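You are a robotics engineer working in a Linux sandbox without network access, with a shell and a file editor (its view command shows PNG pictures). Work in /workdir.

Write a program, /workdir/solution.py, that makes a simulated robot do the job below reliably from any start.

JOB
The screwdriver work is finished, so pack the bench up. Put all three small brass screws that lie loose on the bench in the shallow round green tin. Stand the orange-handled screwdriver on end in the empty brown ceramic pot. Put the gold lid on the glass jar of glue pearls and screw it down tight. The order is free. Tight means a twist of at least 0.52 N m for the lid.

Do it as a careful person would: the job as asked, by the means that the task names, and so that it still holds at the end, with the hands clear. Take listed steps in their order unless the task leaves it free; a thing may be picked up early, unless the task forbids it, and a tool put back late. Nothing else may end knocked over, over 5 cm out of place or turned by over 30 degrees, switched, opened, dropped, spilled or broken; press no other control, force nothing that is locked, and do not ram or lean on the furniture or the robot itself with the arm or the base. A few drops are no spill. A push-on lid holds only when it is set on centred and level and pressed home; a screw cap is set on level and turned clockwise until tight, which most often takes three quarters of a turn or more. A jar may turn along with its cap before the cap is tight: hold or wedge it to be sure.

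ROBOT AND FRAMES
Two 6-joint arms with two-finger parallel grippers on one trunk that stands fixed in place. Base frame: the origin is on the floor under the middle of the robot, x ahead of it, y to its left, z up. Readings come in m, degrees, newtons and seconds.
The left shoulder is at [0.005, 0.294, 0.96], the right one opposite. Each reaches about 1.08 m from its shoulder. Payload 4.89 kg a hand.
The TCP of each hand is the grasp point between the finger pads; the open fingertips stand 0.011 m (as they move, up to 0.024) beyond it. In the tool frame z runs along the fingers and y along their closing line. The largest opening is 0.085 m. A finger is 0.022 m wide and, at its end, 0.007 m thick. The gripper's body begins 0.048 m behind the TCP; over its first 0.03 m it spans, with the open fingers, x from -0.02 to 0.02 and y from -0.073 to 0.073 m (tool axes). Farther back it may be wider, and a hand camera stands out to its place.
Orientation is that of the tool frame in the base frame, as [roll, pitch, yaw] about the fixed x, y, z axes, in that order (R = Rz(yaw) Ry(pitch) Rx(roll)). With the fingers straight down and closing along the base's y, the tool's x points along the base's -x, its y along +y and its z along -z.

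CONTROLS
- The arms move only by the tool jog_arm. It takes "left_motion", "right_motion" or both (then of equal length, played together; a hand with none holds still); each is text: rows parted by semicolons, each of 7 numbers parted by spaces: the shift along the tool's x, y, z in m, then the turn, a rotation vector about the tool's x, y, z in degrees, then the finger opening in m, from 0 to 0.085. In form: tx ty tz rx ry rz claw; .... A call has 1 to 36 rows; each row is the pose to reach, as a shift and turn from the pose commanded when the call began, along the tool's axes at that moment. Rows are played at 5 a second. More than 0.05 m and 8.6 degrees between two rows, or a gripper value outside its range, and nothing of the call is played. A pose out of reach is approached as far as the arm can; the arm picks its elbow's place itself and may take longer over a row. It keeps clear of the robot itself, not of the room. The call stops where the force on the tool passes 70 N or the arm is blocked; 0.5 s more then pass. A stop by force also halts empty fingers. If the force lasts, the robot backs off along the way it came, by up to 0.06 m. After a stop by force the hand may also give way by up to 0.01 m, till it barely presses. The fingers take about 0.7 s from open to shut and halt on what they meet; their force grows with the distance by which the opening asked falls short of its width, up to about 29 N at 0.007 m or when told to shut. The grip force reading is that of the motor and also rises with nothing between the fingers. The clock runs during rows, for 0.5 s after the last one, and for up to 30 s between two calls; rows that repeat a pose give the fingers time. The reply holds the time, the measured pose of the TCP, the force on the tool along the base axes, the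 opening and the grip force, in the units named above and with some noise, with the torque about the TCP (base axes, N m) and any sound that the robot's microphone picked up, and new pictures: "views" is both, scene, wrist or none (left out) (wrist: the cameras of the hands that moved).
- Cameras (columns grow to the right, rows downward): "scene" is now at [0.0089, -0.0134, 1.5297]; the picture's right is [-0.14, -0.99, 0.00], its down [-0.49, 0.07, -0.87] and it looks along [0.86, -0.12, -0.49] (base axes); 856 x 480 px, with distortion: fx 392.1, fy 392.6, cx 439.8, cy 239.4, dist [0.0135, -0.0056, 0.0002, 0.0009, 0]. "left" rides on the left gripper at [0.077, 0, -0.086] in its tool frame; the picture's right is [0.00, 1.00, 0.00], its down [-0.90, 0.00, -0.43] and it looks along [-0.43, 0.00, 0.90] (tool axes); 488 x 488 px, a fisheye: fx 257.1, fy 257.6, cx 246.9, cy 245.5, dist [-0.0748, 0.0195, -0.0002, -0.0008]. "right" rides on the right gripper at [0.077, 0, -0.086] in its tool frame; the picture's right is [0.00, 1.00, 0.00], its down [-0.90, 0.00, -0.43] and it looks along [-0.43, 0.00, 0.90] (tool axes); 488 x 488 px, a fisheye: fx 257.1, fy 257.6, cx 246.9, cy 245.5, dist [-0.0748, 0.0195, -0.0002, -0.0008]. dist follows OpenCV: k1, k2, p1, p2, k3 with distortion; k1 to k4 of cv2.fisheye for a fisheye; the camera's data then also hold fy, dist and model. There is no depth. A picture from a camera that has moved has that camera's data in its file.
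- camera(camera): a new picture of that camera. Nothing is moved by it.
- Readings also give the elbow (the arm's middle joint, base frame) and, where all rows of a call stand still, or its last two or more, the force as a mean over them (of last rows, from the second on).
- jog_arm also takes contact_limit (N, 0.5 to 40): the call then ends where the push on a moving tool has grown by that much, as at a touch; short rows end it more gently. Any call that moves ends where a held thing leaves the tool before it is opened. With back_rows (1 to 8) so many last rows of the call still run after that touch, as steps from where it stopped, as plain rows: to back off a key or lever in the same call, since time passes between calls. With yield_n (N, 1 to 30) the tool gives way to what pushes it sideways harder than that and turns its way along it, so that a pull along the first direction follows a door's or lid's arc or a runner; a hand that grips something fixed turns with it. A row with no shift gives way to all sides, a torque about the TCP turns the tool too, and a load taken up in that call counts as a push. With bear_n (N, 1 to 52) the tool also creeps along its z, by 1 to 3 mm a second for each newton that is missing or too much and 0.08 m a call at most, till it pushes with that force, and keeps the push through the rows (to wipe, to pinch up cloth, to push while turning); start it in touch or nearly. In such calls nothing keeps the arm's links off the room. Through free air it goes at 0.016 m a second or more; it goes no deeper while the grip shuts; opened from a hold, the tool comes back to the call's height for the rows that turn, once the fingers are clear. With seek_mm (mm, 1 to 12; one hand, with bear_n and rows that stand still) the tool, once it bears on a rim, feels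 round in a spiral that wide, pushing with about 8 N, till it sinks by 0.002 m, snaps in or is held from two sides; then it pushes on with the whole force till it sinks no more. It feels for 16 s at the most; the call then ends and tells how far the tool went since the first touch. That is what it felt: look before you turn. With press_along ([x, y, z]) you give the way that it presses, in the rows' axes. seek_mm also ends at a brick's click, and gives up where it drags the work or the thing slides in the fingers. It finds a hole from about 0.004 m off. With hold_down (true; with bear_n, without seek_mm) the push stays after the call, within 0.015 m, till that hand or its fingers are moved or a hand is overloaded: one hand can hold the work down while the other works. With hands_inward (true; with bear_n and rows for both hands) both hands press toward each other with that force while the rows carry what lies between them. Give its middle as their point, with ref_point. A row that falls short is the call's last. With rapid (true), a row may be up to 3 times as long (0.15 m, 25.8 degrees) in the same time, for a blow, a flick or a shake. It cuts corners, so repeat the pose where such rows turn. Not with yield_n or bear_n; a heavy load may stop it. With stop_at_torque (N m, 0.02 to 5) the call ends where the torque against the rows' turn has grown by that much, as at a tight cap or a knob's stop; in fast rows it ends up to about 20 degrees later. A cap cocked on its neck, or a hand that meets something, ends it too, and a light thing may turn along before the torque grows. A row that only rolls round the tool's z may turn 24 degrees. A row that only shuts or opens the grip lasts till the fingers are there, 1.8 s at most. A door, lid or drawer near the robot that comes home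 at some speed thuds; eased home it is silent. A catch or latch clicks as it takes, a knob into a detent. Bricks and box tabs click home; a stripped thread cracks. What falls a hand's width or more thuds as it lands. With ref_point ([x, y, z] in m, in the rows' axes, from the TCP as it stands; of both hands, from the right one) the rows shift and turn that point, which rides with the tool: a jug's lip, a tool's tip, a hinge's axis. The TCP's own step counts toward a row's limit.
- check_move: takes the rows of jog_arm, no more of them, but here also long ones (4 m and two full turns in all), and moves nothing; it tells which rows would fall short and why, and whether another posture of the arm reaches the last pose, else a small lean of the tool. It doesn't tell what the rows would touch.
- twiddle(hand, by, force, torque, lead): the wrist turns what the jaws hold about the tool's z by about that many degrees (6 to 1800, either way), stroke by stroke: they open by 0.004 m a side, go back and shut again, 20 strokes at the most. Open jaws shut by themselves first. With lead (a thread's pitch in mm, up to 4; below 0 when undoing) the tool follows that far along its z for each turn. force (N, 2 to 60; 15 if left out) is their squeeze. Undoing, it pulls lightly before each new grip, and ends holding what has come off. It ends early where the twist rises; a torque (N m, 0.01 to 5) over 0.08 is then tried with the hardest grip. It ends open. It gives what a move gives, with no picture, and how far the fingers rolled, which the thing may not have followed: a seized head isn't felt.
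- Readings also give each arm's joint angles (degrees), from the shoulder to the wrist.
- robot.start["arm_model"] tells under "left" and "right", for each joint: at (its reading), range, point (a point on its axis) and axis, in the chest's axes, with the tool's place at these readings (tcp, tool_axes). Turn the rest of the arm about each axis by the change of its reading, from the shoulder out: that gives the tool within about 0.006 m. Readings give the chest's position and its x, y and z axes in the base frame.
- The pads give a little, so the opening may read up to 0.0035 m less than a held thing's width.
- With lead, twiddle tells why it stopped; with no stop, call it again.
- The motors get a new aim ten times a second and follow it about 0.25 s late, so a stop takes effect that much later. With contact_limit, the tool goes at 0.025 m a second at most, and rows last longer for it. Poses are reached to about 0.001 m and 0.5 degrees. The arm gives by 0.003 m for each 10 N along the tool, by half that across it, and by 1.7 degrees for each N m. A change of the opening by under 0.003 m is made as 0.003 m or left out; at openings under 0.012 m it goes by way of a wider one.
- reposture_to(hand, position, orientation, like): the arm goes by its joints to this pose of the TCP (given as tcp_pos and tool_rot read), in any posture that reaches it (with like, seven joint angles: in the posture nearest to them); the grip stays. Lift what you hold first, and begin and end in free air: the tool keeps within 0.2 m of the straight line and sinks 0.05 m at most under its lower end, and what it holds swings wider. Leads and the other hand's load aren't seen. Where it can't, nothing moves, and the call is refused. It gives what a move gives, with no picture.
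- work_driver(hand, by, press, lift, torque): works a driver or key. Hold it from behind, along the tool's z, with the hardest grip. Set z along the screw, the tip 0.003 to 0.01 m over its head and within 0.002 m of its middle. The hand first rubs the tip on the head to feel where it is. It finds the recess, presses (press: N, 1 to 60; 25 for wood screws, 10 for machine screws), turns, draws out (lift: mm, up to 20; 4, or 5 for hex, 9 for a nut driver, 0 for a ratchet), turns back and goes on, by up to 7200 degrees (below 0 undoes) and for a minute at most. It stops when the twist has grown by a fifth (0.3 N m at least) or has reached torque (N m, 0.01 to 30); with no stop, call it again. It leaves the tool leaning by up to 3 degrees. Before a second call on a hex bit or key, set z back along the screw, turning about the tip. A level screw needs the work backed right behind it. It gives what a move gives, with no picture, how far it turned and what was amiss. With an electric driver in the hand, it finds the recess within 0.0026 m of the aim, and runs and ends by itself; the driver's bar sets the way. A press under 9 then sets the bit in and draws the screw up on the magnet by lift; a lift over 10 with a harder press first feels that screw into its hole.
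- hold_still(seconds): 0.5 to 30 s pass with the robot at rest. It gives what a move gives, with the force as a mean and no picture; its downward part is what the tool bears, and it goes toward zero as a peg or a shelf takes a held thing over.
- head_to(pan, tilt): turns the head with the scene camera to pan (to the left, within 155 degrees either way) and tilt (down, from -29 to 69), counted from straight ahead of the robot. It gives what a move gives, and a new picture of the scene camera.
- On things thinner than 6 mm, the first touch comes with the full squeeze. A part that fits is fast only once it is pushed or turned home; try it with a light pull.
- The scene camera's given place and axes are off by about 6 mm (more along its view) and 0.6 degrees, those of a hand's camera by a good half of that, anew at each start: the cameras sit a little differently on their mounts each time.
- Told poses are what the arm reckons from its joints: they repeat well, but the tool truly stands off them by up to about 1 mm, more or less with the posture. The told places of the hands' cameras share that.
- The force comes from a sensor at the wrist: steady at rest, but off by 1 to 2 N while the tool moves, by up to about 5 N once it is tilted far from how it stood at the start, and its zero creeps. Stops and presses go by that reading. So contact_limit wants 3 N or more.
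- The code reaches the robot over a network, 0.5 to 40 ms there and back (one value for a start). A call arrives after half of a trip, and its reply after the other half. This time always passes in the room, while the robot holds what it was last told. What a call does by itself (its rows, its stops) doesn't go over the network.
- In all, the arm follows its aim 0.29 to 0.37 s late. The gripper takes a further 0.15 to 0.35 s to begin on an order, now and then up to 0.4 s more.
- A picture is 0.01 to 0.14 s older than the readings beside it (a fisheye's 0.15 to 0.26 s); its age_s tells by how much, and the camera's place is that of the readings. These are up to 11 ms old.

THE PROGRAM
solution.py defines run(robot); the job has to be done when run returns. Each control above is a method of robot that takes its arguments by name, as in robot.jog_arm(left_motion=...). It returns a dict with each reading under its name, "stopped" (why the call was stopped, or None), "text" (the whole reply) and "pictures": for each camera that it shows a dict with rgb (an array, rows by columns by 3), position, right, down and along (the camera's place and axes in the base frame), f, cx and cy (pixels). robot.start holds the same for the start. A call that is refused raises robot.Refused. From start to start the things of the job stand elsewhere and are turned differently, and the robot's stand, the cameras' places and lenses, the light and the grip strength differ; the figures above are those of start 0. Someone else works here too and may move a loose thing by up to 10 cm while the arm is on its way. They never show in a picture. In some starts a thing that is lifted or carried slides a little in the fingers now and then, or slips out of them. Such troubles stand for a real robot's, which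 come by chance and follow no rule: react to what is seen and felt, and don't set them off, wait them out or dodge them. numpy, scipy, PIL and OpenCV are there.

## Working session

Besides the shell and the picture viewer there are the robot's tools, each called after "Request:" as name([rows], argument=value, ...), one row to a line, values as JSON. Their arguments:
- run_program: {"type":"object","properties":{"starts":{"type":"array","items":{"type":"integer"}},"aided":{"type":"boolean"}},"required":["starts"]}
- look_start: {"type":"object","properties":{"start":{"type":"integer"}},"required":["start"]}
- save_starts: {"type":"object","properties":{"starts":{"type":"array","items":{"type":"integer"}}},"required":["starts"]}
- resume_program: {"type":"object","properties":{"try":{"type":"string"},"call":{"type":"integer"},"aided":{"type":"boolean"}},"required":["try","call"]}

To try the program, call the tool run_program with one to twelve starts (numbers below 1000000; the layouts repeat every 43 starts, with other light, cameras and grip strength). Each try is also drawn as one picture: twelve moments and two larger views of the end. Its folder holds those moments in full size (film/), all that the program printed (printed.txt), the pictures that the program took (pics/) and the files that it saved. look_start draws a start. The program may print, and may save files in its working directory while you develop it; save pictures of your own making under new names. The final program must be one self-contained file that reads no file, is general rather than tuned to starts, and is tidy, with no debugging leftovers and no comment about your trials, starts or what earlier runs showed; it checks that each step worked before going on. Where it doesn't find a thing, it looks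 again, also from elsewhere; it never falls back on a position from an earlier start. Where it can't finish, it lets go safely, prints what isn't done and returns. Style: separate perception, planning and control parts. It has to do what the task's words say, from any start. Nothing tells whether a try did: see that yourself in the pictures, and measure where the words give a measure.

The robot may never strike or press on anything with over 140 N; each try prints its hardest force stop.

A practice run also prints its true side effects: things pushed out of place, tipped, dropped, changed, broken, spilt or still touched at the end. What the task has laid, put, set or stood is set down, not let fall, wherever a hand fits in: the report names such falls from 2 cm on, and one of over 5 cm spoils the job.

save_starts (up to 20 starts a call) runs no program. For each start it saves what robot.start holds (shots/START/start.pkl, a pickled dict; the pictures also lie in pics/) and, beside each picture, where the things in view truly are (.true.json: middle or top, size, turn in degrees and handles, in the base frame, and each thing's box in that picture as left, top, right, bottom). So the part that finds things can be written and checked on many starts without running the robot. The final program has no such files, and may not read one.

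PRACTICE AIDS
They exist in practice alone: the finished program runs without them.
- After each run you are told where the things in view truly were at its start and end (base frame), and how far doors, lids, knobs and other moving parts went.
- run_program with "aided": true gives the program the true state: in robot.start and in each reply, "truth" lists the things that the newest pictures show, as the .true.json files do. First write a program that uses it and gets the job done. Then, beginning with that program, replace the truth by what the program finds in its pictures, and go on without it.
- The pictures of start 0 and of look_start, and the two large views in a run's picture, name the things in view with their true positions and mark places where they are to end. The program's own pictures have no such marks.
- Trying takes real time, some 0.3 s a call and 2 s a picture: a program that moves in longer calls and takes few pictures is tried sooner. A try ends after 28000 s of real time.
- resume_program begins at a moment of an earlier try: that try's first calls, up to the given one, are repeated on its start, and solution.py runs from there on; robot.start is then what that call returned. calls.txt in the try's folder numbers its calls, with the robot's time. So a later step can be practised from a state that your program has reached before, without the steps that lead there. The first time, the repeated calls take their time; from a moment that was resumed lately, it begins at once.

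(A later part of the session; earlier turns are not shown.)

```bash
cd /workdir && cat src/60_worker.py src/70_job.py
```

```text
STATIONS = {"left": ((0.68, 0.37, -30), (0.86, 0.27, -110), (0.68, 0.15, 20), (0.86, 0.04, 110)),
            "right": ((0.68, -0.52, 30), (0.86, -0.43, 110), (0.68, -0.30, -20), (0.86, -0.20, -110),
                      (0.68, -0.07, 30))}
STATION_SHIFTS = ((0.0, 0.0), (0.02, 0.05), (0.03, -0.05), (-0.03, 0.02))
SURVEY_HEIGHT = 0.27
JAR_WEIGHT = 2.1
PINCH_TRIES = 4
LEAST_TURN, MOST_TURN = 150.0, 450.0


class Worker:
    """The robot's skills. Each checks its own outcome and draws back before it reports trouble."""

    def __init__(self, robot):
        rig = Rig(robot)
        self.hands = [Hand(rig, side) for side in ("left", "right")]
        self.bench = Bench()
        self.planner = Planner(self.bench, self.hands)
        self.surveys = 0
        self.lifted = defaultdict(list)  # for each kind of thing, the places where one was taken up

    def go(self, hand, pose, but=()):
        hand.follow(self.planner.route(hand, pose, but))

    def look(self, hand):
        view = hand.look()
        self.bench.review(view)
        return view

    def park(self, but=None):
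        for hand in self.hands:
            if hand is not but and np.abs(hand.joints - PARKED).max() > 10.0:
                self.go(hand, hand.arm.poses(PARKED if hand.wrist > 0 else SIDEWAYS))
                if hand.wrist < 0:
                    hand.reposture(PARKED)

    def survey(self):
        """Looks the whole bench over, from other places each time, and models it anew."""
        shift, views = STATION_SHIFTS[self.surveys % len(STATION_SHIFTS)], []
        height = SURVEY_HEIGHT + (0.06 if self.lifted[DRIVER.name] else 0.0)
        for hand in self.hands:
            self.park(but=hand)
            hand.opening = OPEN
            for x, y, heading in STATIONS[hand.side]:
                cost, pose = self.planner.vantage(hand, np.array([x + shift[0], y + shift[1], 0.0]), height, heading)
                if cost < np.inf:
                    self.go(hand, pose)
                    views.append(hand.look())
        self.park()
        if not self.surveys:
            self.bench.calibrate(views)
        self.surveys += 1
        self.bench.find_things(views, self.lifted)

    def inspect(self, thing, hand=None):
        """Looks down on a thing from close by and corrects its place; returns the view."""
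        height = max(0.2, thing.kind.height + 0.15)
        vantages = {each: self.planner.vantage(each, thing.place, height) for each in ([hand] if hand else self.hands)}
        if not hand:
            hand = min(vantages, key=lambda each: vantages[each][0])
            self.park(but=hand)
        if vantages[hand][0] == np.inf:
            raise OutOfSight(f"there is no way to look at the {thing.kind.name}")
        hand.opening = OPEN
        self.go(hand, vantages[hand][1])
        view = self.look(hand)
        self.bench.relocate(thing, view)
        return view

    def _hover_over(self, thing, goals):
        """Brings a hand over the thing, going by what its own camera sees; returns it and its grasp."""
        looked, hidden = None, False
        for _ in range(5):
            plan = self.planner.transfer(thing, goals)
            if not plan:
                raise OutOfReach(f"no hand can take the {thing.kind.name} where it belongs")
            hand, grasp = plan
            hover = backed(grasp.pose, HOVER)
            length, angle = pose_gap(hand.pose, hover)
            ready = hand is looked and (hidden or length < 0.015 and angle < 15.0)
            self.park(but=hand)
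            hand.opening = float(grasp.opening)
            self.go(hand, hover)
            if ready:
                return hand, grasp
            try:
                self.bench.relocate(thing, self.look(hand))
            except OutOfSight:
                self.inspect(thing, hand)
                hidden = True
            looked = hand
        raise Trouble(f"the {thing.kind.name} shows in another place at each look")

    def _close_on(self, hand, thing, grasp):
        on_bench = thing.kind is SCREW
        hand.feel(backed(grasp.pose, -0.004 * on_bench))
        if (grasp.pose[:3, 3] - hand.pose[:3, 3]) @ grasp.pose[:3, 2] > 0.0035:
            self.planner.shun(grasp, 3.0)
            raise Trouble(f"the fingers met something on their way to the {thing.kind.name}")
        if on_bench:
            rise_of_lower_finger = (grasp.opening - grasp.width) / 2 * abs(grasp.pose[2, 1])
            hand.move(shifted(hand.pose, -rise_of_lower_finger * UP))
            hand.pinch()
        else:
            hand.settle(grasp.pose)
            hand.grip(grasp.width, thing.kind.name)

    def pick(self, thing, goals):
        """Takes the thing up in a grasp that suits the goals; returns the hand."""
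        for tries_left in reversed(range(PINCH_TRIES if thing.kind is SCREW else 1)):
            hand, grasp = self._hover_over(thing, goals)
            try:
                self._close_on(hand, thing, grasp)
                break
            except Trouble:
                self.planner.shun(grasp, 1.0)
                hand.set_opening(float(grasp.opening))
                hand.move(backed(hand.pose, HOVER))
                if not tries_left:
                    raise
        gripped = shifted(hand.pose, grasp.pose[:3, 1] * ((grasp.pose - hand.pose)[:3, 3] @ grasp.pose[:3, 1]))
        hand.load = Load(thing, np.linalg.inv(gripped) @ thing.frame, hand.width, hand.pose)
        self.lifted[thing.kind.name].append(thing.place)
        hand.move(backed(hand.pose, 0.015 if thing.kind.name == JAR.name else 0.028), 0.008)
        return hand

    def place(self, hand, goals_now):
        """Carries the load to the best of its goals, looks at the target again and sets the load down."""
        goals = goals_now()
        target = goals.target and goals.target.kind
        if target:
            hover = shifted(self.planner.release(hand, goals), goals.rise * UP)
            self.go(hand, self.planner.peek(hand, hover))
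            view = self.look(hand)
            if target is POT and not butt_shows(hand.pose @ hand.load.local, view):
                raise Trouble("the screwdriver has shifted in the fingers")
            self.bench.relocate(goals.target, view)
            goals = goals_now()
        pose = self.planner.release(hand, goals)
        self.go(hand, shifted(pose, goals.rise * UP), (goals.target,))
        if target is JAR:
            self.seat_lid(hand, pose)
        else:
            self.lower(hand, pose, goals.rise, goals.leeway)
        if target is POT and butt_shows(hand.pose @ hand.load.local, hand.look()):
            hand.move(shifted(pose, goals.rise * UP))
            raise Trouble("the screwdriver has missed the pot")
        hand.load.thing.frame = hand.pose @ hand.load.local
        hand.let_go()

    @staticmethod
    def lower(hand, pose, rise, leeway):
        """Lowers the load from `rise` above the pose until it touches, which it must do within `leeway`."""
        hand.settle(shifted(pose, rise * UP))
        if not hand.feel(shifted(pose, -0.015 * UP)) or hand.pose[2, 3] - pose[2, 3] > leeway:
            hand.move(shifted(pose, rise * UP))
            raise Trouble(f"the {hand.load.thing.kind.name} did not come to rest at the height where it should")

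    @staticmethod
    def seat_lid(hand, pose):
        """Feels the lid onto the neck, where it proves its seat by taking up the jar's weight.

        While it lands on the rim instead, the torque tells on which side the neck lies.
        """
        above = shifted(pose, 0.015 * UP)
        hand.move(above)
        hand.settle(above)
        free_force, free_torque = hand.sense()
        for _ in range(10):
            if not hand.feel(shifted(above, -0.028 * UP)):
                break
            hand.press(TOUCH)
            landed, toward_neck = hand.pose, np.cross(UP, hand.sense()[1] - free_torque) + 1e-9 * FORWARD
            hand.move(shifted(landed, 0.0045 * UP))
            if free_force[2] - hand.sense()[0][2] > 0.6 * JAR_WEIGHT and hand.feel(shifted(landed, -0.004 * UP)):
                return
            above = make_pose(at_height(landed[:3, 3], above[2, 3]) + 0.002 * unit(toward_neck), above[:3, :3])
            hand.move(above)
            hand.settle(above)
            free_torque = hand.sense()[1]
        hand.move(above)
        raise Trouble("the lid does not find its seat on the jar")

    def carry(self, thing, goals_now):
        """Takes the thing to one of its goals, by way of the bench's middle if no one hand can."""
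        try:
            hand = self.pick(thing, goals_now())
        except OutOfReach:
            places = self.planner.free_places(thing, 0.11 if thing.kind is DRIVER else 0.06)
            if not places:
                raise
            middle = sorted(places, key=lambda place: apart(place, (0.7, 0.0)))[:3]
            halfway = bench_goals(middle, np.arange(0.0, 360.0, 30.0))
            self.place(self.pick(thing, halfway), lambda: halfway)
            hand = self.pick(thing, goals_now())
        self.place(hand, goals_now)

    def take_hold(self, capping, jar):
        """Grips the jar from the side, while the other hand's camera makes sure of its place."""
        holder = capping.holder
        self.park()
        holder.opening = OPEN
        holder.reposture(SIDEWAYS)
        planned = jar.place.copy()
        self.go(holder, backed(capping.hold, HOLD_HOVER))
        self.inspect(jar, capping.turner)
        hold = shifted(capping.hold, jar.place - planned)
        holder.settle(backed(hold, HOLD_HOVER))
        if holder.feel(hold):
            raise Trouble("the fingers met something on their way to the jar")
        holder.grip(2 * JAR.radius - 0.001, "jar")

    def screw_down(self, capping, jar):
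        """Runs the lid down stroke by stroke, then tightens it until the twist is measured to be enough."""
        turner = capping.turner
        self.inspect(jar, turner)
        start = make_pose(jar.place + (LID_SEAT + LID_GRIP - 0.002) * UP, tool_axes(capping.heading))
        turner.opening = 0.08
        self.go(turner, backed(start, HOVER))
        turner.settle(backed(start, HOVER))
        try:
            if turner.feel(start):
                raise Trouble("the fingers met something on their way to the lid")
            turned, snug = 0.0, False
            while not snug and turned < MOST_TURN:
                self._regrip(turner, start)
                snug = turner.spin(capping.sweep)
                turned += roll_between(start, turner.pose)
            if not LEAST_TURN < turned < MOST_TURN:
                self._take_lid_off(turner, jar)
                raise Trouble("the lid does not run in its thread")
            for _ in range(2):
                self._regrip(turner, start)
                if turner.wrench(capping.sweep) > ENOUGH_TWIST:
                    return
            raise Trouble("the lid does not get tight")
        finally:
            if not turner.load:
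                turner.set_opening(REGRIP_OPENING)
                turner.move(backed(turner.pose, HOVER))

    @staticmethod
    def _regrip(turner, start):
        if turner.opening == SHUT:
            turner.set_opening(REGRIP_OPENING)
            turner.move(start)
        turner.settle(start)
        turner.grip(2 * LID.radius - 0.001, "lid")

    def _take_lid_off(self, turner, jar):
        """Undoes the lid and lifts it, to be put back on a bare spot of the bench."""
        lid = Thing(LID, level_pose(jar.place + LID_SEAT * UP, 0.0))
        places = self.planner.free_places(lid, 0.07)[:6]
        if places and turner.unscrew(MOST_TURN + 180.0):
            turner.load = Load(lid, np.linalg.inv(turner.pose) @ level_pose(
                turner.pose[:3, 3] - LID_GRIP * UP, 0.0), turner.width, turner.pose)
            turner.move(backed(turner.pose, 0.02))
            spot = self.planner.release(turner, bench_goals(places, np.arange(0.0, 360.0, 30.0)))
            turner.load = replace(turner.load, taken_at=spot)

    @staticmethod
    def give_up_hold(holder):
        holder.set_opening(OPEN)
        holder.move(backed(holder.pose, HOLD_HOVER), 0.008)

    def put_back(self, hand):
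        """Returns the load to where it was taken up, or failing that sets it down on the spot."""
        try:
            way = self.planner.route(hand, shifted(hand.load.taken_at, 0.025 * UP))
            if not hand.follow(way, contact_limit=3 * TOUCH):
                self.lower(hand, hand.load.taken_at, 0.025, 0.025)
                hand.let_go()
        finally:
            if hand.load:
                hand.let_go(lower_first=True)

    def empty_hands(self):
        for hand in self.hands:
            if hand.load:
                self.put_back(hand)


# ======================================================================================
# The job
# ======================================================================================

SCREW_COUNT = 3
MOST_FAILURES = 8


class Job:
    """The three parts of the job, each of which can be taken up again after trouble."""

    def __init__(self, robot):
        self.worker = Worker(robot)
        self.bench, self.planner = self.worker.bench, self.worker.planner
        self.tried_places = []
        self.lid_is_tight = False

    def the(self, kind):
        for thing in self.bench.all_of(kind):
            return thing
        raise Trouble(f"the {kind.name} was not found")

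    def next_screw(self):
        """The best sighting of a screw, those tried before coming last; a doubtful one is looked at first."""
        for screw in sorted(self.bench.all_of(SCREW), key=lambda thing: -thing.fit + 0.1 * sum(
                apart(thing.place, place) < 0.01 for place in self.tried_places)):
            self.tried_places.append(screw.place)
            try:
                if screw.doubtful:
                    self.worker.inspect(screw)
                return screw
            except OutOfSight:
                self.bench.things.remove(screw)
        raise Trouble("no further screw was found")

    def pack_screws(self):
        tin = self.the(TIN)
        while True:
            count, taken = screws_in(tin, self.worker.inspect(tin))
            if min(count, len(self.worker.lifted[SCREW.name])) >= SCREW_COUNT:
                return
            screw = self.next_screw()
            self.worker.carry(screw, lambda: tin_goals(tin, taken))
            self.bench.things.remove(screw)

    def move_jar(self, jar, place):
        if apart(jar.place, place) > 0.015:
            self.worker.carry(jar, lambda: bench_goals([place]))

    def seal_jar(self):
        jar = self.the(JAR)
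        if not self.lid_is_tight:
            self.worker.park()
            self.move_jar(jar, self.planner.work_place(jar, self.bench.all_of(LID)))
            if jar.kind is not SHUT_JAR:
                lid = self.the(LID)
                self.worker.carry(lid, lambda: jar_goals(jar))
                self.bench.things.remove(lid)
                jar.kind = SHUT_JAR
            capping = self.planner.capping(jar)
            if not capping:
                raise Trouble("the hands cannot both work on the jar where it stands")
            try:
                self.worker.take_hold(capping, jar)
                self.worker.screw_down(capping, jar)
                self.lid_is_tight = True
            finally:
                if capping.holder.wrist < 0:
                    self.worker.give_up_hold(capping.holder)
            self.worker.park()
        if self.worker.lifted[JAR.name]:
            self.move_jar(jar, self.worker.lifted[JAR.name][0])

    def stand_driver(self):
        pot = self.the(POT)
        if pot.kind is FULL_POT:
            return
        driver = self.the(DRIVER)
        self.worker.carry(driver, lambda: pot_goals(pot))
        self.bench.things.remove(driver)
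        pot.kind = FULL_POT
        hand = min(self.worker.hands, key=lambda each: apart(each.pose[:3, 3], pot.place))
        if not collar_shows(pot, [hand.look()]):
            raise Trouble("the screwdriver does not show in the pot")

    @staticmethod
    def attempt(*steps):
        """Takes the steps in turn and tells whether they all went through; no fault may leave a load aloft."""
        try:
            for step in steps:
                step()
        except Exception as trouble:
            print(f"Trouble: {trouble}.")
            return False
        return True

    def run(self):
        undone = {self.pack_screws: "the screws are not all in the tin",
                  self.seal_jar: "the jar does not stand in its place with the lid tight",
                  self.stand_driver: "the screwdriver does not stand in the pot"}
        failures, up_to_date = Counter(), False
        while undone:
            part = min(undone, key=lambda each: failures[each] // (MOST_FAILURES // 2))
            if failures[part] >= MOST_FAILURES:
                break
            preparations = () if up_to_date else (self.worker.empty_hands, self.worker.survey)
            up_to_date = self.attempt(*preparations, part)
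            if up_to_date:
                del undone[part]
            else:
                failures[part] += 1
        self.attempt(self.worker.empty_hands)
        self.attempt(self.worker.park)
        for complaint in undone.values():
            print(f"Not done: {complaint}.")


def run(robot):
    Job(robot).run()
```

```bash
cd /workdir && cat dev/trace.py dev/lib.py dev/brief.py dev/tr.sh; cat /tmp/p7.py; cat /tmp/p8.py; ls dev runs | head -100
```

```text
# ---- development tracing (not part of the final program)
import pickle, time, functools, traceback
_LOG = []; _TRUTH = {}; _T0 = time.process_time()
_NAMES = {'green tin': 'tin', 'brush jar': 'pot', 'jar of glue pearls': 'jar', 'lid': 'lid', 'cross screwdriver': 'screwdriver', 'spare capstan': 'screw'}
_file = open('trace.txt', 'w')
def _say(*a):
    print(*a, file=_file, flush=True)
def _desc(T):
    y, l, r = Rotation.from_matrix(T[:3, :3]).as_euler('xyz', degrees=True)[::-1]
    return '(%.4f %.4f %.4f h%d l%d r%d)' % (T[0, 3], T[1, 3], T[2, 3] - 0.935, round(wrap(y - 180)), round(l), round(wrap(180 - r)))
_N = [0]; _JOB = []; _RIG = []
_call = Rig.call
def _traced_call(self, control, **k):
    _N[0] += 1; _RIG[:] = [self]
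    r = _call(self, control, **k)
    side = k.get('hand') or k.get('camera') or ('left' if 'left_motion' in k else 'right')
    extra = ' '.join(l for l in r['text'].split('\n') if ': [' not in l and not l.startswith(('time', 'left_', 'right_', 'taken')))[:150]
    if control == 'camera':
        _LOG.append((_N[0], side, r, dict(self.readings, pictures=None)))
        _TRUTH.clear()
        for t in r.get('truth', []):
            if t['name'] in _NAMES: _TRUTH.setdefault(_NAMES[t['name']], []).append(t)
        _say('   ', _N[0], 'camera', side, 'pic', len(_LOG) - 1)
        for h in _JOB[0].worker.hands:
            if h.load and h.side == side:
                _LOG[-1][3]['load'] = (h.load.thing.kind.name, h.load.local)
                F = h.pose @ h.load.local; k_ = h.load.thing.kind
                mid = transform(F, [[0, 0, k_.axis_height if isinstance(k_, Long) else k_.height / 2]])[0]
                for t in sorted(_TRUTH.get(k_.name, []), key=lambda t: np.linalg.norm(t['centre'] - mid))[:1]:
                    _say('  LOAD', k_.name, 'pic', len(_LOG) - 1, 'true-expected in tool mm', (h.pose[:3, :3].T @ (t['centre'] - mid) * 1e3).round(), 'tilt', t['tilt'])
    elif control != 'hold_still':
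        R = self.readings
        T = make_pose(R[side + '_tcp_pos'], Rotation.from_euler('xyz', R[side + '_tool_rot'], degrees=True).as_matrix())
        _say('   ', _N[0], '%.0fs' % R['time'], side[0], control[:3], len(k.get(side + '_motion', '').split(';')), ''.join(x[0] for x in k if x not in (side + '_motion',)), _desc(T), 'w%.4f' % R[side + '_width'], R[side + '_contact_force'], 'g%.0f' % R[side + '_grip_force'], 'Tz', R[side + '_torque'][2], extra)
    return r
Rig.call = _traced_call
def _err(thing):
    c = _TRUTH.get(thing.kind.name)
    txt = '%s (%.4f %.4f h%d) fit %.2f' % (thing.kind.name, *thing.place[:2], thing.heading, thing.fit)
    if not c: return txt
    t = min(c, key=lambda t: apart(t['centre'], thing.place))
    return txt + ' err (%.0f %.0f) z%.3f yaw%+.0f tilt%d' % (*((thing.place[:2] - t['centre'][:2]) * 1e3), t['centre'][2] - 0.935, wrap(thing.heading - t['yaw']), t['tilt'])
def _wrap(cls, name, after=None):
    f = getattr(cls, name)
    @functools.wraps(f)
    def g(*a, **k):
        _say(name, *[x.kind.name for x in a if isinstance(x, Thing)], 'cpu %.0f' % (time.process_time() - _T0))
        try:
            r = f(*a, **k)
        except Trouble as e:
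            _say('!!', name, e, {n: [(t['centre'], t['tilt']) for t in v] for n, v in _TRUTH.items()} if name == 'relocate' else ''); raise
        except Exception as e:
            if not getattr(e, 'told', 0): print(traceback.format_exc()); e.told = 1
            raise
        if after: _say('  ->', after(r, *a))
        return r
    setattr(cls, name, g)
_wrap(Bench, 'relocate', lambda r, s, t, *a: _err(t))
_wrap(Bench, 'review')
_wrap(Bench, 'find_things', lambda r, s, *a: 'level %.4f edge %.3f\n     ' % (s.level, s.edge) + '\n     '.join(map(_err, s.things)))
_wrap(Planner, 'transfer', lambda r, *a: r and '%s %s o%.3f cost %.1f' % (r[0].side, _desc(r[1].pose), r[1].opening, r[1].cost))
_wrap(Planner, 'capping', lambda r, *a: r and '%s %s t%d/%d cost %.1f' % (r.holder.side, _desc(r.hold), r.heading, r.sweep, r.cost))
_wrap(Hand, 'wrench', lambda r, *a: r)
for _n in ('pick', 'place', 'inspect', 'take_hold', 'screw_down', 'survey', 'put_back'): _wrap(Worker, _n)
_wrap(Hand, 'sense', lambda r, *a: r.round(2).tolist())
_orange = orange_area
def orange_area(p, r, v):
    x = _orange(p, r, v)
    _say('  ORANGE %s %.0f %.2f' % ('butt' if r < 0.02 else 'collar', x[0] * 1e6, x[1]))
    return x
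for _n in ('pack_screws', 'seal_jar', 'stand_driver'): _wrap(Job, _n)
_screws_in = screws_in
def screws_in(tin, view):
    r = _screws_in(tin, view); _say('  TIN count', r[0], 'area %.0f' % (len(r[1]) * 5 * 0.25), 'pic', len(_LOG) - 1); return r
def run(robot):
    job = Job(robot); _JOB.append(job)
    try:
        job.run()
    except Exception:
        print(traceback.format_exc())
    finally:
        pickle.dump(dict(log=_LOG, mounts={h.side: h.lens.mount for h in job.worker.hands}, level=job.bench.level, edge=job.bench.edge, relief=job.bench.relief), open('log.pkl', 'wb'))
        print('calls', _N[0], 'time', _RIG[0].readings['time'], 'cpu %.0f' % (time.process_time() - _T0))
import glob,pickle,sys,time
src=''.join(open(f).read() for f in sorted(glob.glob('/workdir/src/*.py')))
if 'class Trouble' not in src: src='class Trouble(Exception): pass\n'+src
open('/tmp/sol_all.py','w').write(src)
exec(compile(src,'/tmp/sol_all.py','exec'))
STARTS=sorted(int(f.split('/')[-1][:-4]) for f in glob.glob('/workdir/dev/data/*.pkl'))
def load(i):
    d=pickle.load(open(f'/workdir/dev/data/{i}.pkl','rb')); L={}; V=[]
    V.append(None)
    for s,p,T in d['views'][1:]:
        L.setdefault(s,Lens(p)); v=View(p,L[s],OPEN); v.side=s; v.rgb=p['rgb']; V.append(v)
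    tr={}
    for t in d['truth']: tr.setdefault(t['name'],[]).append(t)
    return V[0],V[1:],tr,d['off']
def topdown(a):
    return np.ascontiguousarray(a[::-1,::-1])
def save(img,name='/workdir/dev/v.png'):
    cv2.imwrite(name,np.clip(img,0,255).astype('u1')[...,::-1] if img.ndim==3 else np.clip(img,0,255).astype('u1'))
def loadc(i):
    sc,V,tr,off=load(i); z,a,b=pickle.load(open('/workdir/dev/mounts.pkl','rb'))[i]
    V[0].lens.mount=a; V[-1].lens.mount=b
    return sc,V,tr,off,z
class FakeHand:
    def __init__(s,side):
        s.side=side; s.arm=Arm(pickle.load(open('/workdir/shots/0/start.pkl','rb')),side); s.joints=PARKED.copy(); s.opening=s.width=OPEN; s.load=None; s.wrist=1
    @property
    def pose(s): return s.arm.poses(s.joints)
KINDS={'green tin':TIN,'brush jar':POT,'jar of glue pearls':JAR,'lid':LID,'cross screwdriver':DRIVER,'spare capstan':SCREW}
LAYOUTS=[i for i in STARTS if i<100]
def world(i):
    B=Bench(); B.level,B.edge,B.relief=pickle.load(open(f'/workdir/dev/benches/{i}.pkl','rb'))
    for t in pickle.load(open(f'/workdir/dev/data/{i}.pkl','rb'))['truth']:
        if t['name'] in KINDS: B.things.append(Thing(KINDS[t['name']],level_pose(at_height(t['centre'],B.level),t['yaw'])))
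    H=[FakeHand('left'),FakeHand('right')]
    return B,H,Planner(B,H)
def describe(T):
    y,l,r=Rotation.from_matrix(T[:3,:3]).as_euler('xyz',degrees=True)[::-1]
    return 'h%d l%d r%d'%(wrap(y-180),round(l),round(wrap(180-r)))
import sys,glob,re
for d in sorted(glob.glob(f'/workdir/runs/{sys.argv[1]}*'),key=lambda d:int(d.split('start')[-1])):
    print('==',d.split('/')[-1]); last=''; out=[]; pic=''; call=''
    for l in open(d+'/trace.txt'):
        l=l.rstrip()
        m=re.match(r'    (\d+) ',l)
        if m: call=m.group(1)
        if 'camera' in l: pic=l.split()[-1]
        if l.startswith('!!'):
            msg=l.split(' ',2)[2]
            if not last.startswith('!!') : out.append(f'\n  !! call {call} pic {pic}: '+msg[:330]+'\n  ')
        elif l.startswith('  LOAD'):
            v=[abs(float(x)) for x in re.search(r'\[(.*)\]',l).group(1).split()]
            if max(v)>(6 if 'driver' in l else 2.5) or ('driver' not in l and 'screw' not in l and int(l.split()[-1])>1): out.append(l.strip().replace('true-expected in tool mm','')+';')
        elif l.startswith('  TIN'): out.append('tin%s/%s;'%(l.split()[2],l.split()[4]))
        elif l.startswith('  ->') and last.startswith('transfer') and 'cost' in l:
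            if float(l.split()[-1])>1.5: out.append('%s %s c%s;'%(last.split()[1][-6:],' '.join(l.split()[5:8]).rstrip(')'),l.split()[-1]))
        elif l.startswith('  ->') and last.startswith('relocate'):
            m=re.search(r'fit ([\d.]+)(?: err \((\S+) (\S+)\))?',l); e=max(abs(float(m.group(2))),abs(float(m.group(3)))) if m.group(2) else 0
            if e>(6 if 'driver' in l else 3) or float(m.group(1))<0.55: out.append('%s p%s fit%s e%d;'%(l.split()[1],pic,m.group(1),e))
        elif l.startswith('  ->') and re.fullmatch(r'  -> [\d.]+',l): out.append('twist %.2f;'%float(l.split()[-1]))
        elif l.startswith('  ORANGE'): out.append('%s%s;'%(l.split()[1][0],l.split()[2]))
        elif ' bh (' in l: out.append('seat%s;'%l.split()[8][2:])
        elif l.startswith('pick jar'): out.append('move jar;')
        last=l
    g=[int(x) for x in re.findall(r' g(\d+) Tz',open(d+'/trace.txt').read())]
    print('  '+' '.join(out),'grip',max(g,default=0))
#!/bin/bash
# tr.sh run first_call last_call
awk -v a=$2 -v b=$3 '{ if (match($0,/^    [0-9]+ /)) n=$1+0; if (n>=a && n<=b) print }' /workdir/runs/$1/trace.txt | grep -v ' cpu [0-9]*$' | sed 's/stopped in row/STOP/; s/the force on the tool changed.*/touch/; s/; the commanded.*//' | cut -c1-${4:-170}
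exec(open('/workdir/dev/lib.py').read())
np.set_printoptions(precision=3,suppress=True,linewidth=200)
for i in LAYOUTS[int(sys.argv[1])::2]:
    B,H,P=world(i); out=[]
    tin,pot,jar=(B.all_of(k)[0] for k in (TIN,POT,JAR))
    for t in list(B.things):
        if t.kind is SCREW: goals=tin_goals(tin,np.zeros((0,3)))
        elif t.kind is LID: goals=jar_goals(jar)
        elif t.kind is DRIVER: goals=pot_goals(pot)
        else: continue
        plan=P.transfer(t,goals)
        if not plan: out.append(t.kind.name+':noplan'); continue
        h,g=plan; h.load=g.load(t); h.opening=0; h.width=float(g.width); h.joints=h.arm.solve(backed(g.pose,0.028))
        try:
            hover=shifted(P.release(h,goals),goals.rise*UP); pk=P.peek(h,hover); w=P.route(h,pk)
            z=w[:,2,3]-B.level; d=np.linalg.norm(w[:,:2,3]-w[0,:2,3],axis=1); e=np.linalg.norm(w[:,:2,3]-w[-1,:2,3],axis=1); mid=(d>0.02)&(e>0.02)
            out.append('%s %.0f-%.0f n%d'%(t.kind.name[-5:],z[mid].min()*1e3 if mid.any() else 0,z.max()*1e3,len(w)))
        except Trouble as e: out.append('%s:%s'%(t.kind.name,e))
        h.load=None; h.joints=PARKED.copy(); h.opening=h.width=OPEN
    print(i,' | '.join(out),flush=True)
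exec(open('/workdir/dev/lib.py').read())
np.set_printoptions(precision=3,suppress=True,linewidth=250)
for i in (3,7):
    B,H,P=world(i); out=[]
    pot=B.all_of(POT)[0]; t=B.all_of(DRIVER)[0]; goals=pot_goals(pot)
    h,g=P.transfer(t,goals); h.load=g.load(t); h.opening=0; h.width=float(g.width); h.joints=h.arm.solve(backed(g.pose,0.028))
    hover=shifted(P.release(h,goals),goals.rise*UP); pk=P.peek(h,hover)
    ends=np.array([h.joints,h.arm.solve(pk)]); print(i,describe(h.pose),h.pose[:3,3],describe(pk),pk[:3,3],ends.round(),P.room(h,ends,0.028,h.load))
    for k,w in enumerate(itertools.islice(P._ways(h,h.pose,pk,ends,()),3)):
        j=h.arm.solve(w); print('  z',((w[:,2,3]-B.level)*1e3).round().astype(int)); print('  room',(P.room(h,j,0.028,h.load)*1e3).round().astype(int),h.arm.slack(j).min())
dev:
benches
brief.py
collect.py
collect2.py
core.py
data
e1.py
e2.py
e3.py
e4.py
e5.py
e6.py
e7.py
e8.py
ed.py
kin.pkl
lib.py
m0.png
m1.png
m2.png
mont.py
montage.py
mounts.pkl
pics.py
t1.py
tr.sh
trace.py
trouble.py
util.py
v.png
v2.png

runs:
003_start0
004_start0
005_start0
006_start0
007_start0
008_start0
009_start0
010_start2
010_start3
011_start0
011_start1
011_start10
011_start11
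011_start12
011_start14
011_start15
011_start16
011_start4
011_start5
011_start7
011_start8
012_start17
012_start18
012_start20
012_start21
012_start22
012_start23
012_start25
012_start27
012_start28
012_start29
013_start0
013_start1
013_start15
013_start2
013_start21
013_start23
013_start28
013_start29
013_start4
013_start5
014_start1
015_start0
015_start12
015_start2
015_start3
015_start4
015_start5
016_start12
017_start3
018_start3
019_start12
020_start1
020_start25
021_start1
022_start12
022_start28
022_start3
022_start5
022_start6
022_start9
023_start1
023_start25
024_start17
024_start21
024_start28
```

```bash
cd /workdir && ls runs/026_start13 && ls runs | tail -16 && grep -h "slipped" runs/02[2-6]*/printed.txt | sort | uniq -c; for f in runs/02[2-6]*; do n=$(grep -c slipped $f/printed.txt); echo -n "$(basename $f):$n "; done; echo; cat /tmp/w1.py
```

```text
calls.txt
film
film.png
log.pkl
pics
printed.txt
solution.py
trace.txt
025_start14
025_start17
025_start21
025_start5
026_start10
026_start11
026_start13
026_start14
026_start15
026_start16
026_start18
026_start19
026_start20
026_start22
026_start7
026_start8
      4 Trouble: the screw slipped out of the fingers.
      5 Trouble: the screwdriver slipped out of the fingers.
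022_start12:0 022_start28:0 022_start3:0 022_start5:0 022_start6:0 022_start9:0 023_start1:0 023_start25:0 024_start17:0 024_start21:0 024_start28:1 024_start5:0 025_start14:0 025_start17:0 025_start21:0 025_start5:0 026_start10:0 026_start11:0 026_start13:3 026_start14:0 026_start15:1 026_start16:0 026_start18:0 026_start19:0 026_start20:2 026_start22:2 026_start7:0 026_start8:0 
import pickle,sys
L=pickle.load(open(f'/workdir/runs/{sys.argv[1]}/log.pkl','rb'))['log']; last={}
for k,(n,side,r,R) in enumerate(L):
    for t in r.get('truth',[]):
        if t['name'] in ('brush jar','green tin','jar of glue pearls','lid','cross screwdriver'):
            c=t['centre']; p=last.get(t['name'])
            if p and max(abs(a-b) for a,b in zip(c,p[0]))>0.004: print('pic',p[1],'->',k,'call',n,t['name'],p[0],'->',c,t['yaw'])
            last[t['name']]=(c,k)
```

```bash
cd /workdir && python3 dev/brief.py 026 | cut -c1-420 | head -90
```

```text
== 026_start7
  tin0/0; tin1/132; tin2/265; tin3/425; jar h60 l18 r0 c5.3; move jar; jar h60 l18 r0 c5.3; jar h60 l18 r0 c5.1; 
  !! call 87 pic 19: the jar did not come to rest at the height where it should
   jar h60 l18 r0 c5.3; move jar; jar h60 l18 r0 c5.3; jar h60 l18 r0 c5.1; lid h50 l24 r0 c9.2; lid h40 l24 r0 c9.1; seat1230; twist 0.73; move jar; jar h60 l18 r0 c5.3; jar h60 l18 r0 c5.1; b350; b2; c516; grip 32
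== 026_start8
  tin0/0; tin1/109; tin2/245; screw h148 l0 r0 c1.6; tin3/394; seat1216; twist 0.75; b415; 
  !! call 156 pic 24: the pot does not show where it was expected {'screw': [([0.762, -0.458, 0.941], 149), ([0.735, -0.479, 0.944], 9), ([0.746, -0.446, 0.943], 62)], 'tin': [([0.743, -0.464, 0.945], 0)], 'screwdriver': [([0.679, -0.219, 1.142], 90)], 'pot': [([0.689, -0.286, 0.977], 0)], 'jar': [([0.797, 0.117, 0.989], 0)], 'lid': [([0.797, 0.117, 
   c0; c0; c0; c0; c0; c6; c5; c0; c2; b375; b127; 
  !! call 194 pic 36: the screwdriver has missed the pot
   c0; c0; c0; c0; c0; c0; c4; c7; c9; b374; b160; 
  !! call 232 pic 48: the screwdriver has missed the pot
   c0; c0; c0; c0; c1; c3; c4; c5; c1; b366; b142; 
  !! call 270 pic 60: the screwdriver has missed the pot
   c0; c0; c0; c0; c1; c1; c7; c4; c2; b364; b122; 
  !! call 309 pic 72: the screwdriver has missed the pot
   c0; c0; c0; c0; c0; c2; c6; c2; c3; b366; b119; c455; grip 32
== 026_start10
  tin0/0; screw p10 fit0.94 e46; 
  !! call 35 pic 11: the screw does not show where it was expected {'screw': [([0.725, -0.283, 0.939], 62), ([0.841, -0.08, 0.94], 0), ([0.723, -0.224, 0.94], 0)], 'tin': [([0.764, -0.442, 0.945], 0)], 'screwdriver': [([0.656, -0.049, 0.95], 0)], 'pot': [([0.822, -0.163, 0.977], 0)], 'jar': [([0.763, 0.333, 0.989], 0)]}
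   
  !! call 37 pic 12: the screw does not show where it was expected {'screw': [([0.725, -0.283, 0.939], 62), ([0.841, -0.08, 0.94], 0), ([0.723, -0.224, 0.94], 0)], 'tin': [([0.764, -0.442, 0.945], 0)], 'screwdriver': [([0.656, -0.049, 0.95], 0)], 'pot': [([0.822, -0.163, 0.977], 0)], 'jar': [([0.763, 0.333, 0.989], 0)]}
   tin0/0; tin1/129; tin2/270; screw h-66 l0 r0 c1.7; screw h-70 l0 r0 c1.6; LOAD screw pic 30  [-3.  0. -2.] tilt 9; tin3/454; seat1208; twist 0.73; b366; b28; c490; grip 32
== 026_start11
  tin0/0; tin1/112; LOAD screw pic 14  [ 3. -0. -0.] tilt 0; tin2/258; screw h13 l8 r0 c1.8; tin3/431; seat1214; twist 0.72; b351; b0; c582; grip 34
== 026_start13
  tin0/0; LOAD screw pic 11  [-4.  1. -1.] tilt 12; tin1/138; screw h90 l16 r-5 c1.7; tin2/291; screw h31 l0 r0 c1.7; tin3/469; move jar; seat1220; twist 0.78; move jar; b340; b122; 
  !! call 178 pic 27: the screwdriver has missed the pot
   c0; c0; c0; c0; c0; c1; c6; c26; c2; b352; b134; 
  !! call 214 pic 39: the screwdriver has missed the pot
   c0; c0; c0; c0; c0; c0; c21; c48; c17; 
  !! call 247 pic 49: the screwdriver slipped out of the fingers
   c0; c0; c0; c0; c0; c1; c35; c4; c1; 
  !! call 275 pic 59: the screwdriver slipped out of the fingers
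   c0; c0; c0; c0; c0; c0; c39; c7; c0; b344; b151; 
  !! call 308 pic 71: the screwdriver has missed the pot
   c0; c0; c0; c1; c0; c1; c7; c25; c1; 
  !! call 342 pic 81: the screwdriver slipped out of the fingers
   c0; c0; c0; c0; c0; c1; c18; c43; c11; 
  !! call 362 pic 90: the screwdriver was not found
   c0; c0; c0; c0; c0; c0; c40; c10; c1; 
  !! call 382 pic 99: the screwdriver was not found
   grip 39
== 026_start14
  tin0/0; tin1/138; LOAD screw pic 14  [-2. -0. -3.] tilt 3; tin2/268; screw h-112 l-8 r5 c1.7; screw h-127 l-8 r0 c1.6; tin4/494; seat1288; twist 0.75; driver h-8 l-15 r10 c2.0; driver h-6 l-15 r10 c1.7; b418; b15; c359; grip 39
== 026_start15
  tin0/0; tin1/138; tin2/274; screw h110 l0 r0 c1.7; screw h108 l0 r0 c1.6; LOAD screw pic 17  [-3. -1. -1.] tilt 3; tin3/381; seat1297; seat1224; seat1286; seat1212; 
  !! call 159 pic 21: the fingers met something on their way to the jar
   
  !! call 161 pic 21: the fingers met something on their way to the jar
   move jar; twist 0.77; move jar; 
  !! call 253 pic 35: the screwdriver slipped out of the fingers
   c0; c2; c0; c2; c1; c0; c0; c11; c1; 
  !! call 273 pic 44: the screwdriver was not found
   c0; c0; c3; c6; c44; c61; c14; c69; c2; 
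  !! call 293 pic 53: the screwdriver was not found
   c0; c2; c3; c4; c34; c1; c81; c39; c1; 
  !! call 313 pic 62: the screwdriver was not found
   c0; c0; c0; c7; c76; c3; c38; c51; c3; 
  !! call 333 pic 71: the screwdriver was not found
   c0; c2; c0; c5; c3; c0; c1; c9; c1; 
  !! call 353 pic 80: the screwdriver was not found
   c0; c1; c1; c1; c37; c58; c15; c65; c5; 
  !! call 373 pic 89: the screwdriver was not found
   c0; c5; c2; c3; c36; c0; c79; c63; c1; 
  !! call 393 pic 98: the screwdriver was not found
   grip 32
== 026_start16
  tin0/0; 
  !! call 35 pic 11: the screw does not show where it was expected {'screw': [([0.838, 0.01, 0.94], 0), ([0.717, -0.305, 0.94], 9), ([0.652, 0.147, 0.94], 0)], 'tin': [([0.828, -0.293, 0.945], 0)], 'screwdriver': [([0.71, 0.11, 0.95], 0)], 'pot': [([0.786, 0.097, 0.977], 0)], 'jar': [([0.79, 0.192, 0.989], 0)]}
   
  !! call 37 pic 12: the screw does not show where it was expected {'screw': [([0.838, 0.01, 0.94], 0), ([0.717, -0.305, 0.94], 9), ([0.652, 0.147, 0.94], 0)], 'tin': [([0.828, -0.293, 0.945], 0)], 'screwdriver': [([0.71, 0.11, 0.95], 0)], 'pot': [([0.786, 0.097, 0.977], 0)], 'jar': [([0.79, 0.192, 0.989], 0)]}
   tin0/0; tin1/101; LOAD screw pic 27  [ 1. -1. -3.] tilt 13; tin2/239; tin3/395; move jar; lid h-10 l-12 r0 c2.4; lid h-10 l-12 r0 c2.3; seat1286; seat1203; twist 0.72; move jar; driver h-82 l-23 r22 c3.6; driver h-83 l-23 r22 c3.4; b305; b0; c525; grip 30
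== 026_start18
  tin0/0; screw p10 fit0.93 e47; 
  !! call 35 pic 11: the screw does not show where it was expected {'screw': [([0.929, -0.304, 0.938], 115), ([0.853, -0.452, 0.94], 0), ([0.731, -0.228, 0.94], 0)], 'tin': [([0.872, -0.534, 0.945], 0)], 'screwdriver': [([0.699, 0.036, 0.95], 0)], 'pot': [([0.889, -0.24, 0.977], 0)], 'jar': [([0.858, 0.017, 0.989], 0)]}
   
  !! call 37 pic 12: the screw does not show where it was expected {'screw': [([0.929, -0.304, 0.938], 115), ([0.853, -0.452, 0.94], 0), ([0.731, -0.228, 0.94], 0)], 'tin': [([0.872, -0.534, 0.945], 0)], 'screwdriver': [([0.699, 0.036, 0.95], 0)], 'pot': [([0.889, -0.24, 0.977], 0)], 'jar': [([0.858, 0.017, 0.989], 0)]}
   tin0/0; tin1/146; screw p26 fit0.86 e4; LOAD screw pic 27  [ 3.  1. -2.] tilt 2; tin2/302; screw h-16 l8 r0 c1.9; screw h-17 l8 r0 c1.7; tin3/450; jar h-30 l12 r0 c2.5; jar h-30 l12 r0 c2.5; move jar; jar h-30 l12 r0 c2.5; jar p32 fit0.73 e4; jar h-30 l12 r0 c2.3; lid p33 fit0.76 e4; LOAD lid pic 34  [ 3. -1. -1.] tilt 0; seat1293; seat1210; jar p35 fit0.74 e4; jar p36 fit0.76 e4; twist 0.75; move jar; jar h-30 l1
== 026_start19
  tin0/0; tin1/134; tin2/262; screw h103 l0 r0 c1.6; tin3/429; move jar; seat1297; seat1213; seat1215; twist 0.75; move jar; b361; b138; 
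  !! call 210 pic 27: the screwdriver has missed the pot
   c0; c0; c0; c11; c0; c28; c0; c47; c3; b365; b178; 
  !! call 246 pic 39: the screwdriver has missed the pot
   c0; c7; c8; c3; c0; c1; c0; c45; c0; b359; b166; 
  !! call 282 pic 51: the screwdriver has missed the pot
   c0; c2; c31; c3; c0; c0; c0; c58; c2; b356; pot p62 fit0.54 e1; b154; 
  !! call 318 pic 63: the screwdriver has missed the pot
   c0; c3; c15; c1; c0; c19; c0; c81; c1; b362; b145; 
  !! call 354 pic 75: the screwdriver has missed the pot
   c0; c0; c0; c5; c0; c102; c0; c40; c2; b358; b168; 
```

```bash
cd /workdir && for a in "026_start13 243 249" "026_start13 271 277" "026_start13 338 344" "026_start15 249 255"; do echo "-- $a"; dev/tr.sh $a 200; done; grep -h "edge" runs/026_start13/trace.txt runs/026_start15/trace.txt | head -20; python3 /tmp/w1.py 026_start13 | grep driver;  python3 /tmp/w1.py 026_start15 | grep driver
```

```text
-- 026_start13 243 249
    243 742s l jog 3  (0.6829 0.0558 0.0279 h-98 l-25 r0) w0.0272 [0.8, -0.9, 0.3] g39 Tz 0.07 
    244 743s l jog 5  (0.6816 0.0446 0.0533 h-98 l-25 r0) w0.0272 [0.9, -0.3, -1.5] g38 Tz 0.05 
    245 745s l jog 35  (0.6641 0.0549 0.1202 h-98 l-25 r0) w0.0000 [0.4, -0.5, 0.1] g28 Tz 0.02 STOP 4 (left hand): the held thing left the tool
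    246 747s l jog 3  (0.6642 0.0549 0.1199 h-98 l-25 r0) w0.0399 [0.6, -0.7, -0.5] g0 Tz 0.04 
    247 749s l jog 9  (0.6604 0.0298 0.1746 h-98 l-25 r0) w0.0399 [0.9, 0.1, -0.5] g0 Tz 0.05 
!! place the screwdriver slipped out of the fingers 
!! stand_driver the screwdriver slipped out of the fingers 
    248 754s l jog 14  (0.7166 0.3518 0.2436 h-30 l0 r0) w0.0852 [-0.5, -0.6, 0.1] g0 Tz -0.03 
    249 camera left pic 50
-- 026_start13 271 277
    271 841s l jog 22 c (0.6792 0.0403 0.0280 h-102 l-25 r0) w0.0553 [0.5, -0.6, -0.3] g0 Tz 0.06 
    272 843s l jog 3  (0.6791 0.0403 0.0280 h-102 l-25 r0) w0.0275 [0.1, -0.6, -0.6] g39 Tz 0.05 
    273 844s l jog 5  (0.6767 0.0284 0.0537 h-102 l-25 r0) w0.0000 [0.7, -0.4, -1.0] g31 Tz 0.05 STOP 5 (left hand): the held thing left the tool
    274 846s l jog 3  (0.6767 0.0284 0.0537 h-102 l-25 r0) w0.0399 [0.9, -0.9, -1.1] g0 Tz 0.08 
    275 848s l jog 9  (0.6716 0.0035 0.1083 h-102 l-25 r0) w0.0399 [0.3, -0.6, -0.9] g0 Tz 0.03 
!! pick the screwdriver slipped out of the fingers 
!! stand_driver the screwdriver slipped out of the fingers 
    276 852s l jog 15  (0.7465 0.3320 0.2439 h-30 l0 r0) w0.0852 [-0.3, -0.2, -0.5] g0 Tz -0.02 
    277 camera left pic 60
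-- 026_start13 338 344
    338 1084s l jog 3  (0.6738 0.0287 0.0277 h-103 l-25 r0) w0.0272 [0.5, -1.1, -0.3] g39 Tz 0.07 
    339 1085s l jog 5  (0.6715 0.0172 0.0530 h-103 l-25 r0) w0.0272 [0.8, -0.3, -2.1] g39 Tz 0.04 
    340 1087s l jog 22  (0.6473 0.0329 0.1524 h-103 l-25 r0) w0.0000 [0.3, -0.7, -0.8] g31 Tz 0.02 STOP 6 (left hand): the held thing left the tool
    341 1089s l jog 3  (0.6477 0.0330 0.1520 h-103 l-25 r0) w0.0399 [0.6, -0.7, -1.0] g0 Tz 0.04 heard: thud, thud, thud, thud
    342 1092s l jog 9  (0.6413 0.0078 0.2073 h-103 l-25 r0) w0.0399 [0.6, -0.8, -0.9] g0 Tz 0.05 
!! place the screwdriver slipped out of the fingers 
!! stand_driver the screwdriver slipped out of the fingers 
    343 1096s l jog 15  (0.7770 0.2815 0.2440 h-30 l0 r0) w0.0852 [0.2, -0.2, -0.5] g0 Tz -0.01 
    344 camera left pic 82
-- 026_start15 249 255
    249 614s l jog 3  (0.6684 0.0393 0.0280 h95 l-25 r0) w0.0273 [-0.9, 0.1, 0.9] g30 Tz 0.07 
    250 615s l jog 5  (0.6669 0.0511 0.0529 h95 l-25 r0) w0.0273 [0.0, 0.0, -0.7] g30 Tz 0.02 
    251 617s l jog 21  (0.6386 0.0685 0.1673 h96 l-25 r0) w0.0000 [-0.6, -0.2, 0.1] g25 Tz 0.06 STOP 7 (left hand): the held thing left the tool
    252 619s l jog 3  (0.6388 0.0686 0.1670 h96 l-25 r0) w0.0399 [-0.1, -0.2, 0.5] g0 Tz 0.04 heard: thud, thud, thud, thud
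    253 622s l jog 9  (0.6361 0.0944 0.2217 h96 l-25 r0) w0.0399 [0.2, -0.1, 0.3] g0 Tz 0.03 
!! place the screwdriver slipped out of the fingers 
!! stand_driver the screwdriver slipped out of the fingers 
    254 628s l jog 22  (0.7766 0.2809 0.2443 h-30 l0 r0) w0.0851 [-0.6, -0.5, 0.2] g0 Tz 0.0 
    255 camera left pic 36
  -> level 0.9351 edge 0.622
  -> level 0.9351 edge 0.622
  -> level 0.9351 edge 0.622
  -> level 0.9351 edge 0.630
  -> level 0.9351 edge 0.622
  -> level 0.9351 edge 0.622
  -> level 0.9351 edge 0.622
  -> level 0.9351 edge 0.628
  -> level 0.9348 edge 0.576
  -> level 0.9348 edge 0.578
  -> level 0.9348 edge 0.576
  -> level 0.9348 edge 0.580
  -> level 0.9348 edge 0.576
  -> level 0.9348 edge 0.576
  -> level 0.9348 edge 0.578
  -> level 0.9348 edge 0.582
  -> level 0.9348 edge 0.576
pic 25 -> 26 call 174 cross screwdriver [0.68, 0.054, 0.95] -> [0.814, -0.241, 1.138] -169.0
pic 26 -> 27 call 177 cross screwdriver [0.814, -0.241, 1.138] -> [0.814, -0.223, 1.041] -177.0
pic 27 -> 28 call 184 cross screwdriver [0.814, -0.223, 1.041] -> [0.681, 0.053, 0.95] -98.0
pic 37 -> 38 call 210 cross screwdriver [0.681, 0.053, 0.95] -> [0.82, -0.241, 1.138] 12.0
pic 38 -> 39 call 213 cross screwdriver [0.82, -0.241, 1.138] -> [0.814, -0.223, 1.041] -6.0
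pic 39 -> 40 call 220 cross screwdriver [0.814, -0.223, 1.041] -> [0.683, 0.053, 0.95] -97.0
pic 49 -> 50 call 249 cross screwdriver [0.683, 0.053, 0.95] -> [0.679, 0.039, 0.95] -102.0
pic 59 -> 60 call 277 cross screwdriver [0.679, 0.039, 0.95] -> [0.674, 0.028, 0.95] -105.0
pic 69 -> 70 call 304 cross screwdriver [0.674, 0.028, 0.95] -> [0.817, -0.241, 1.137] -149.0
pic 70 -> 71 call 307 cross screwdriver [0.817, -0.241, 1.137] -> [0.812, -0.222, 1.041] -171.0
pic 71 -> 72 call 315 cross screwdriver [0.812, -0.222, 1.041] -> [0.673, 0.028, 0.95] -104.0
pic 81 -> 82 call 344 cross screwdriver [0.673, 0.028, 0.95] -> [0.486, 0.066, 0.016] -33.0
pic 35 -> 36 call 255 cross screwdriver [0.667, 0.043, 0.95] -> [0.41, -0.107, 0.013] 150.0
```

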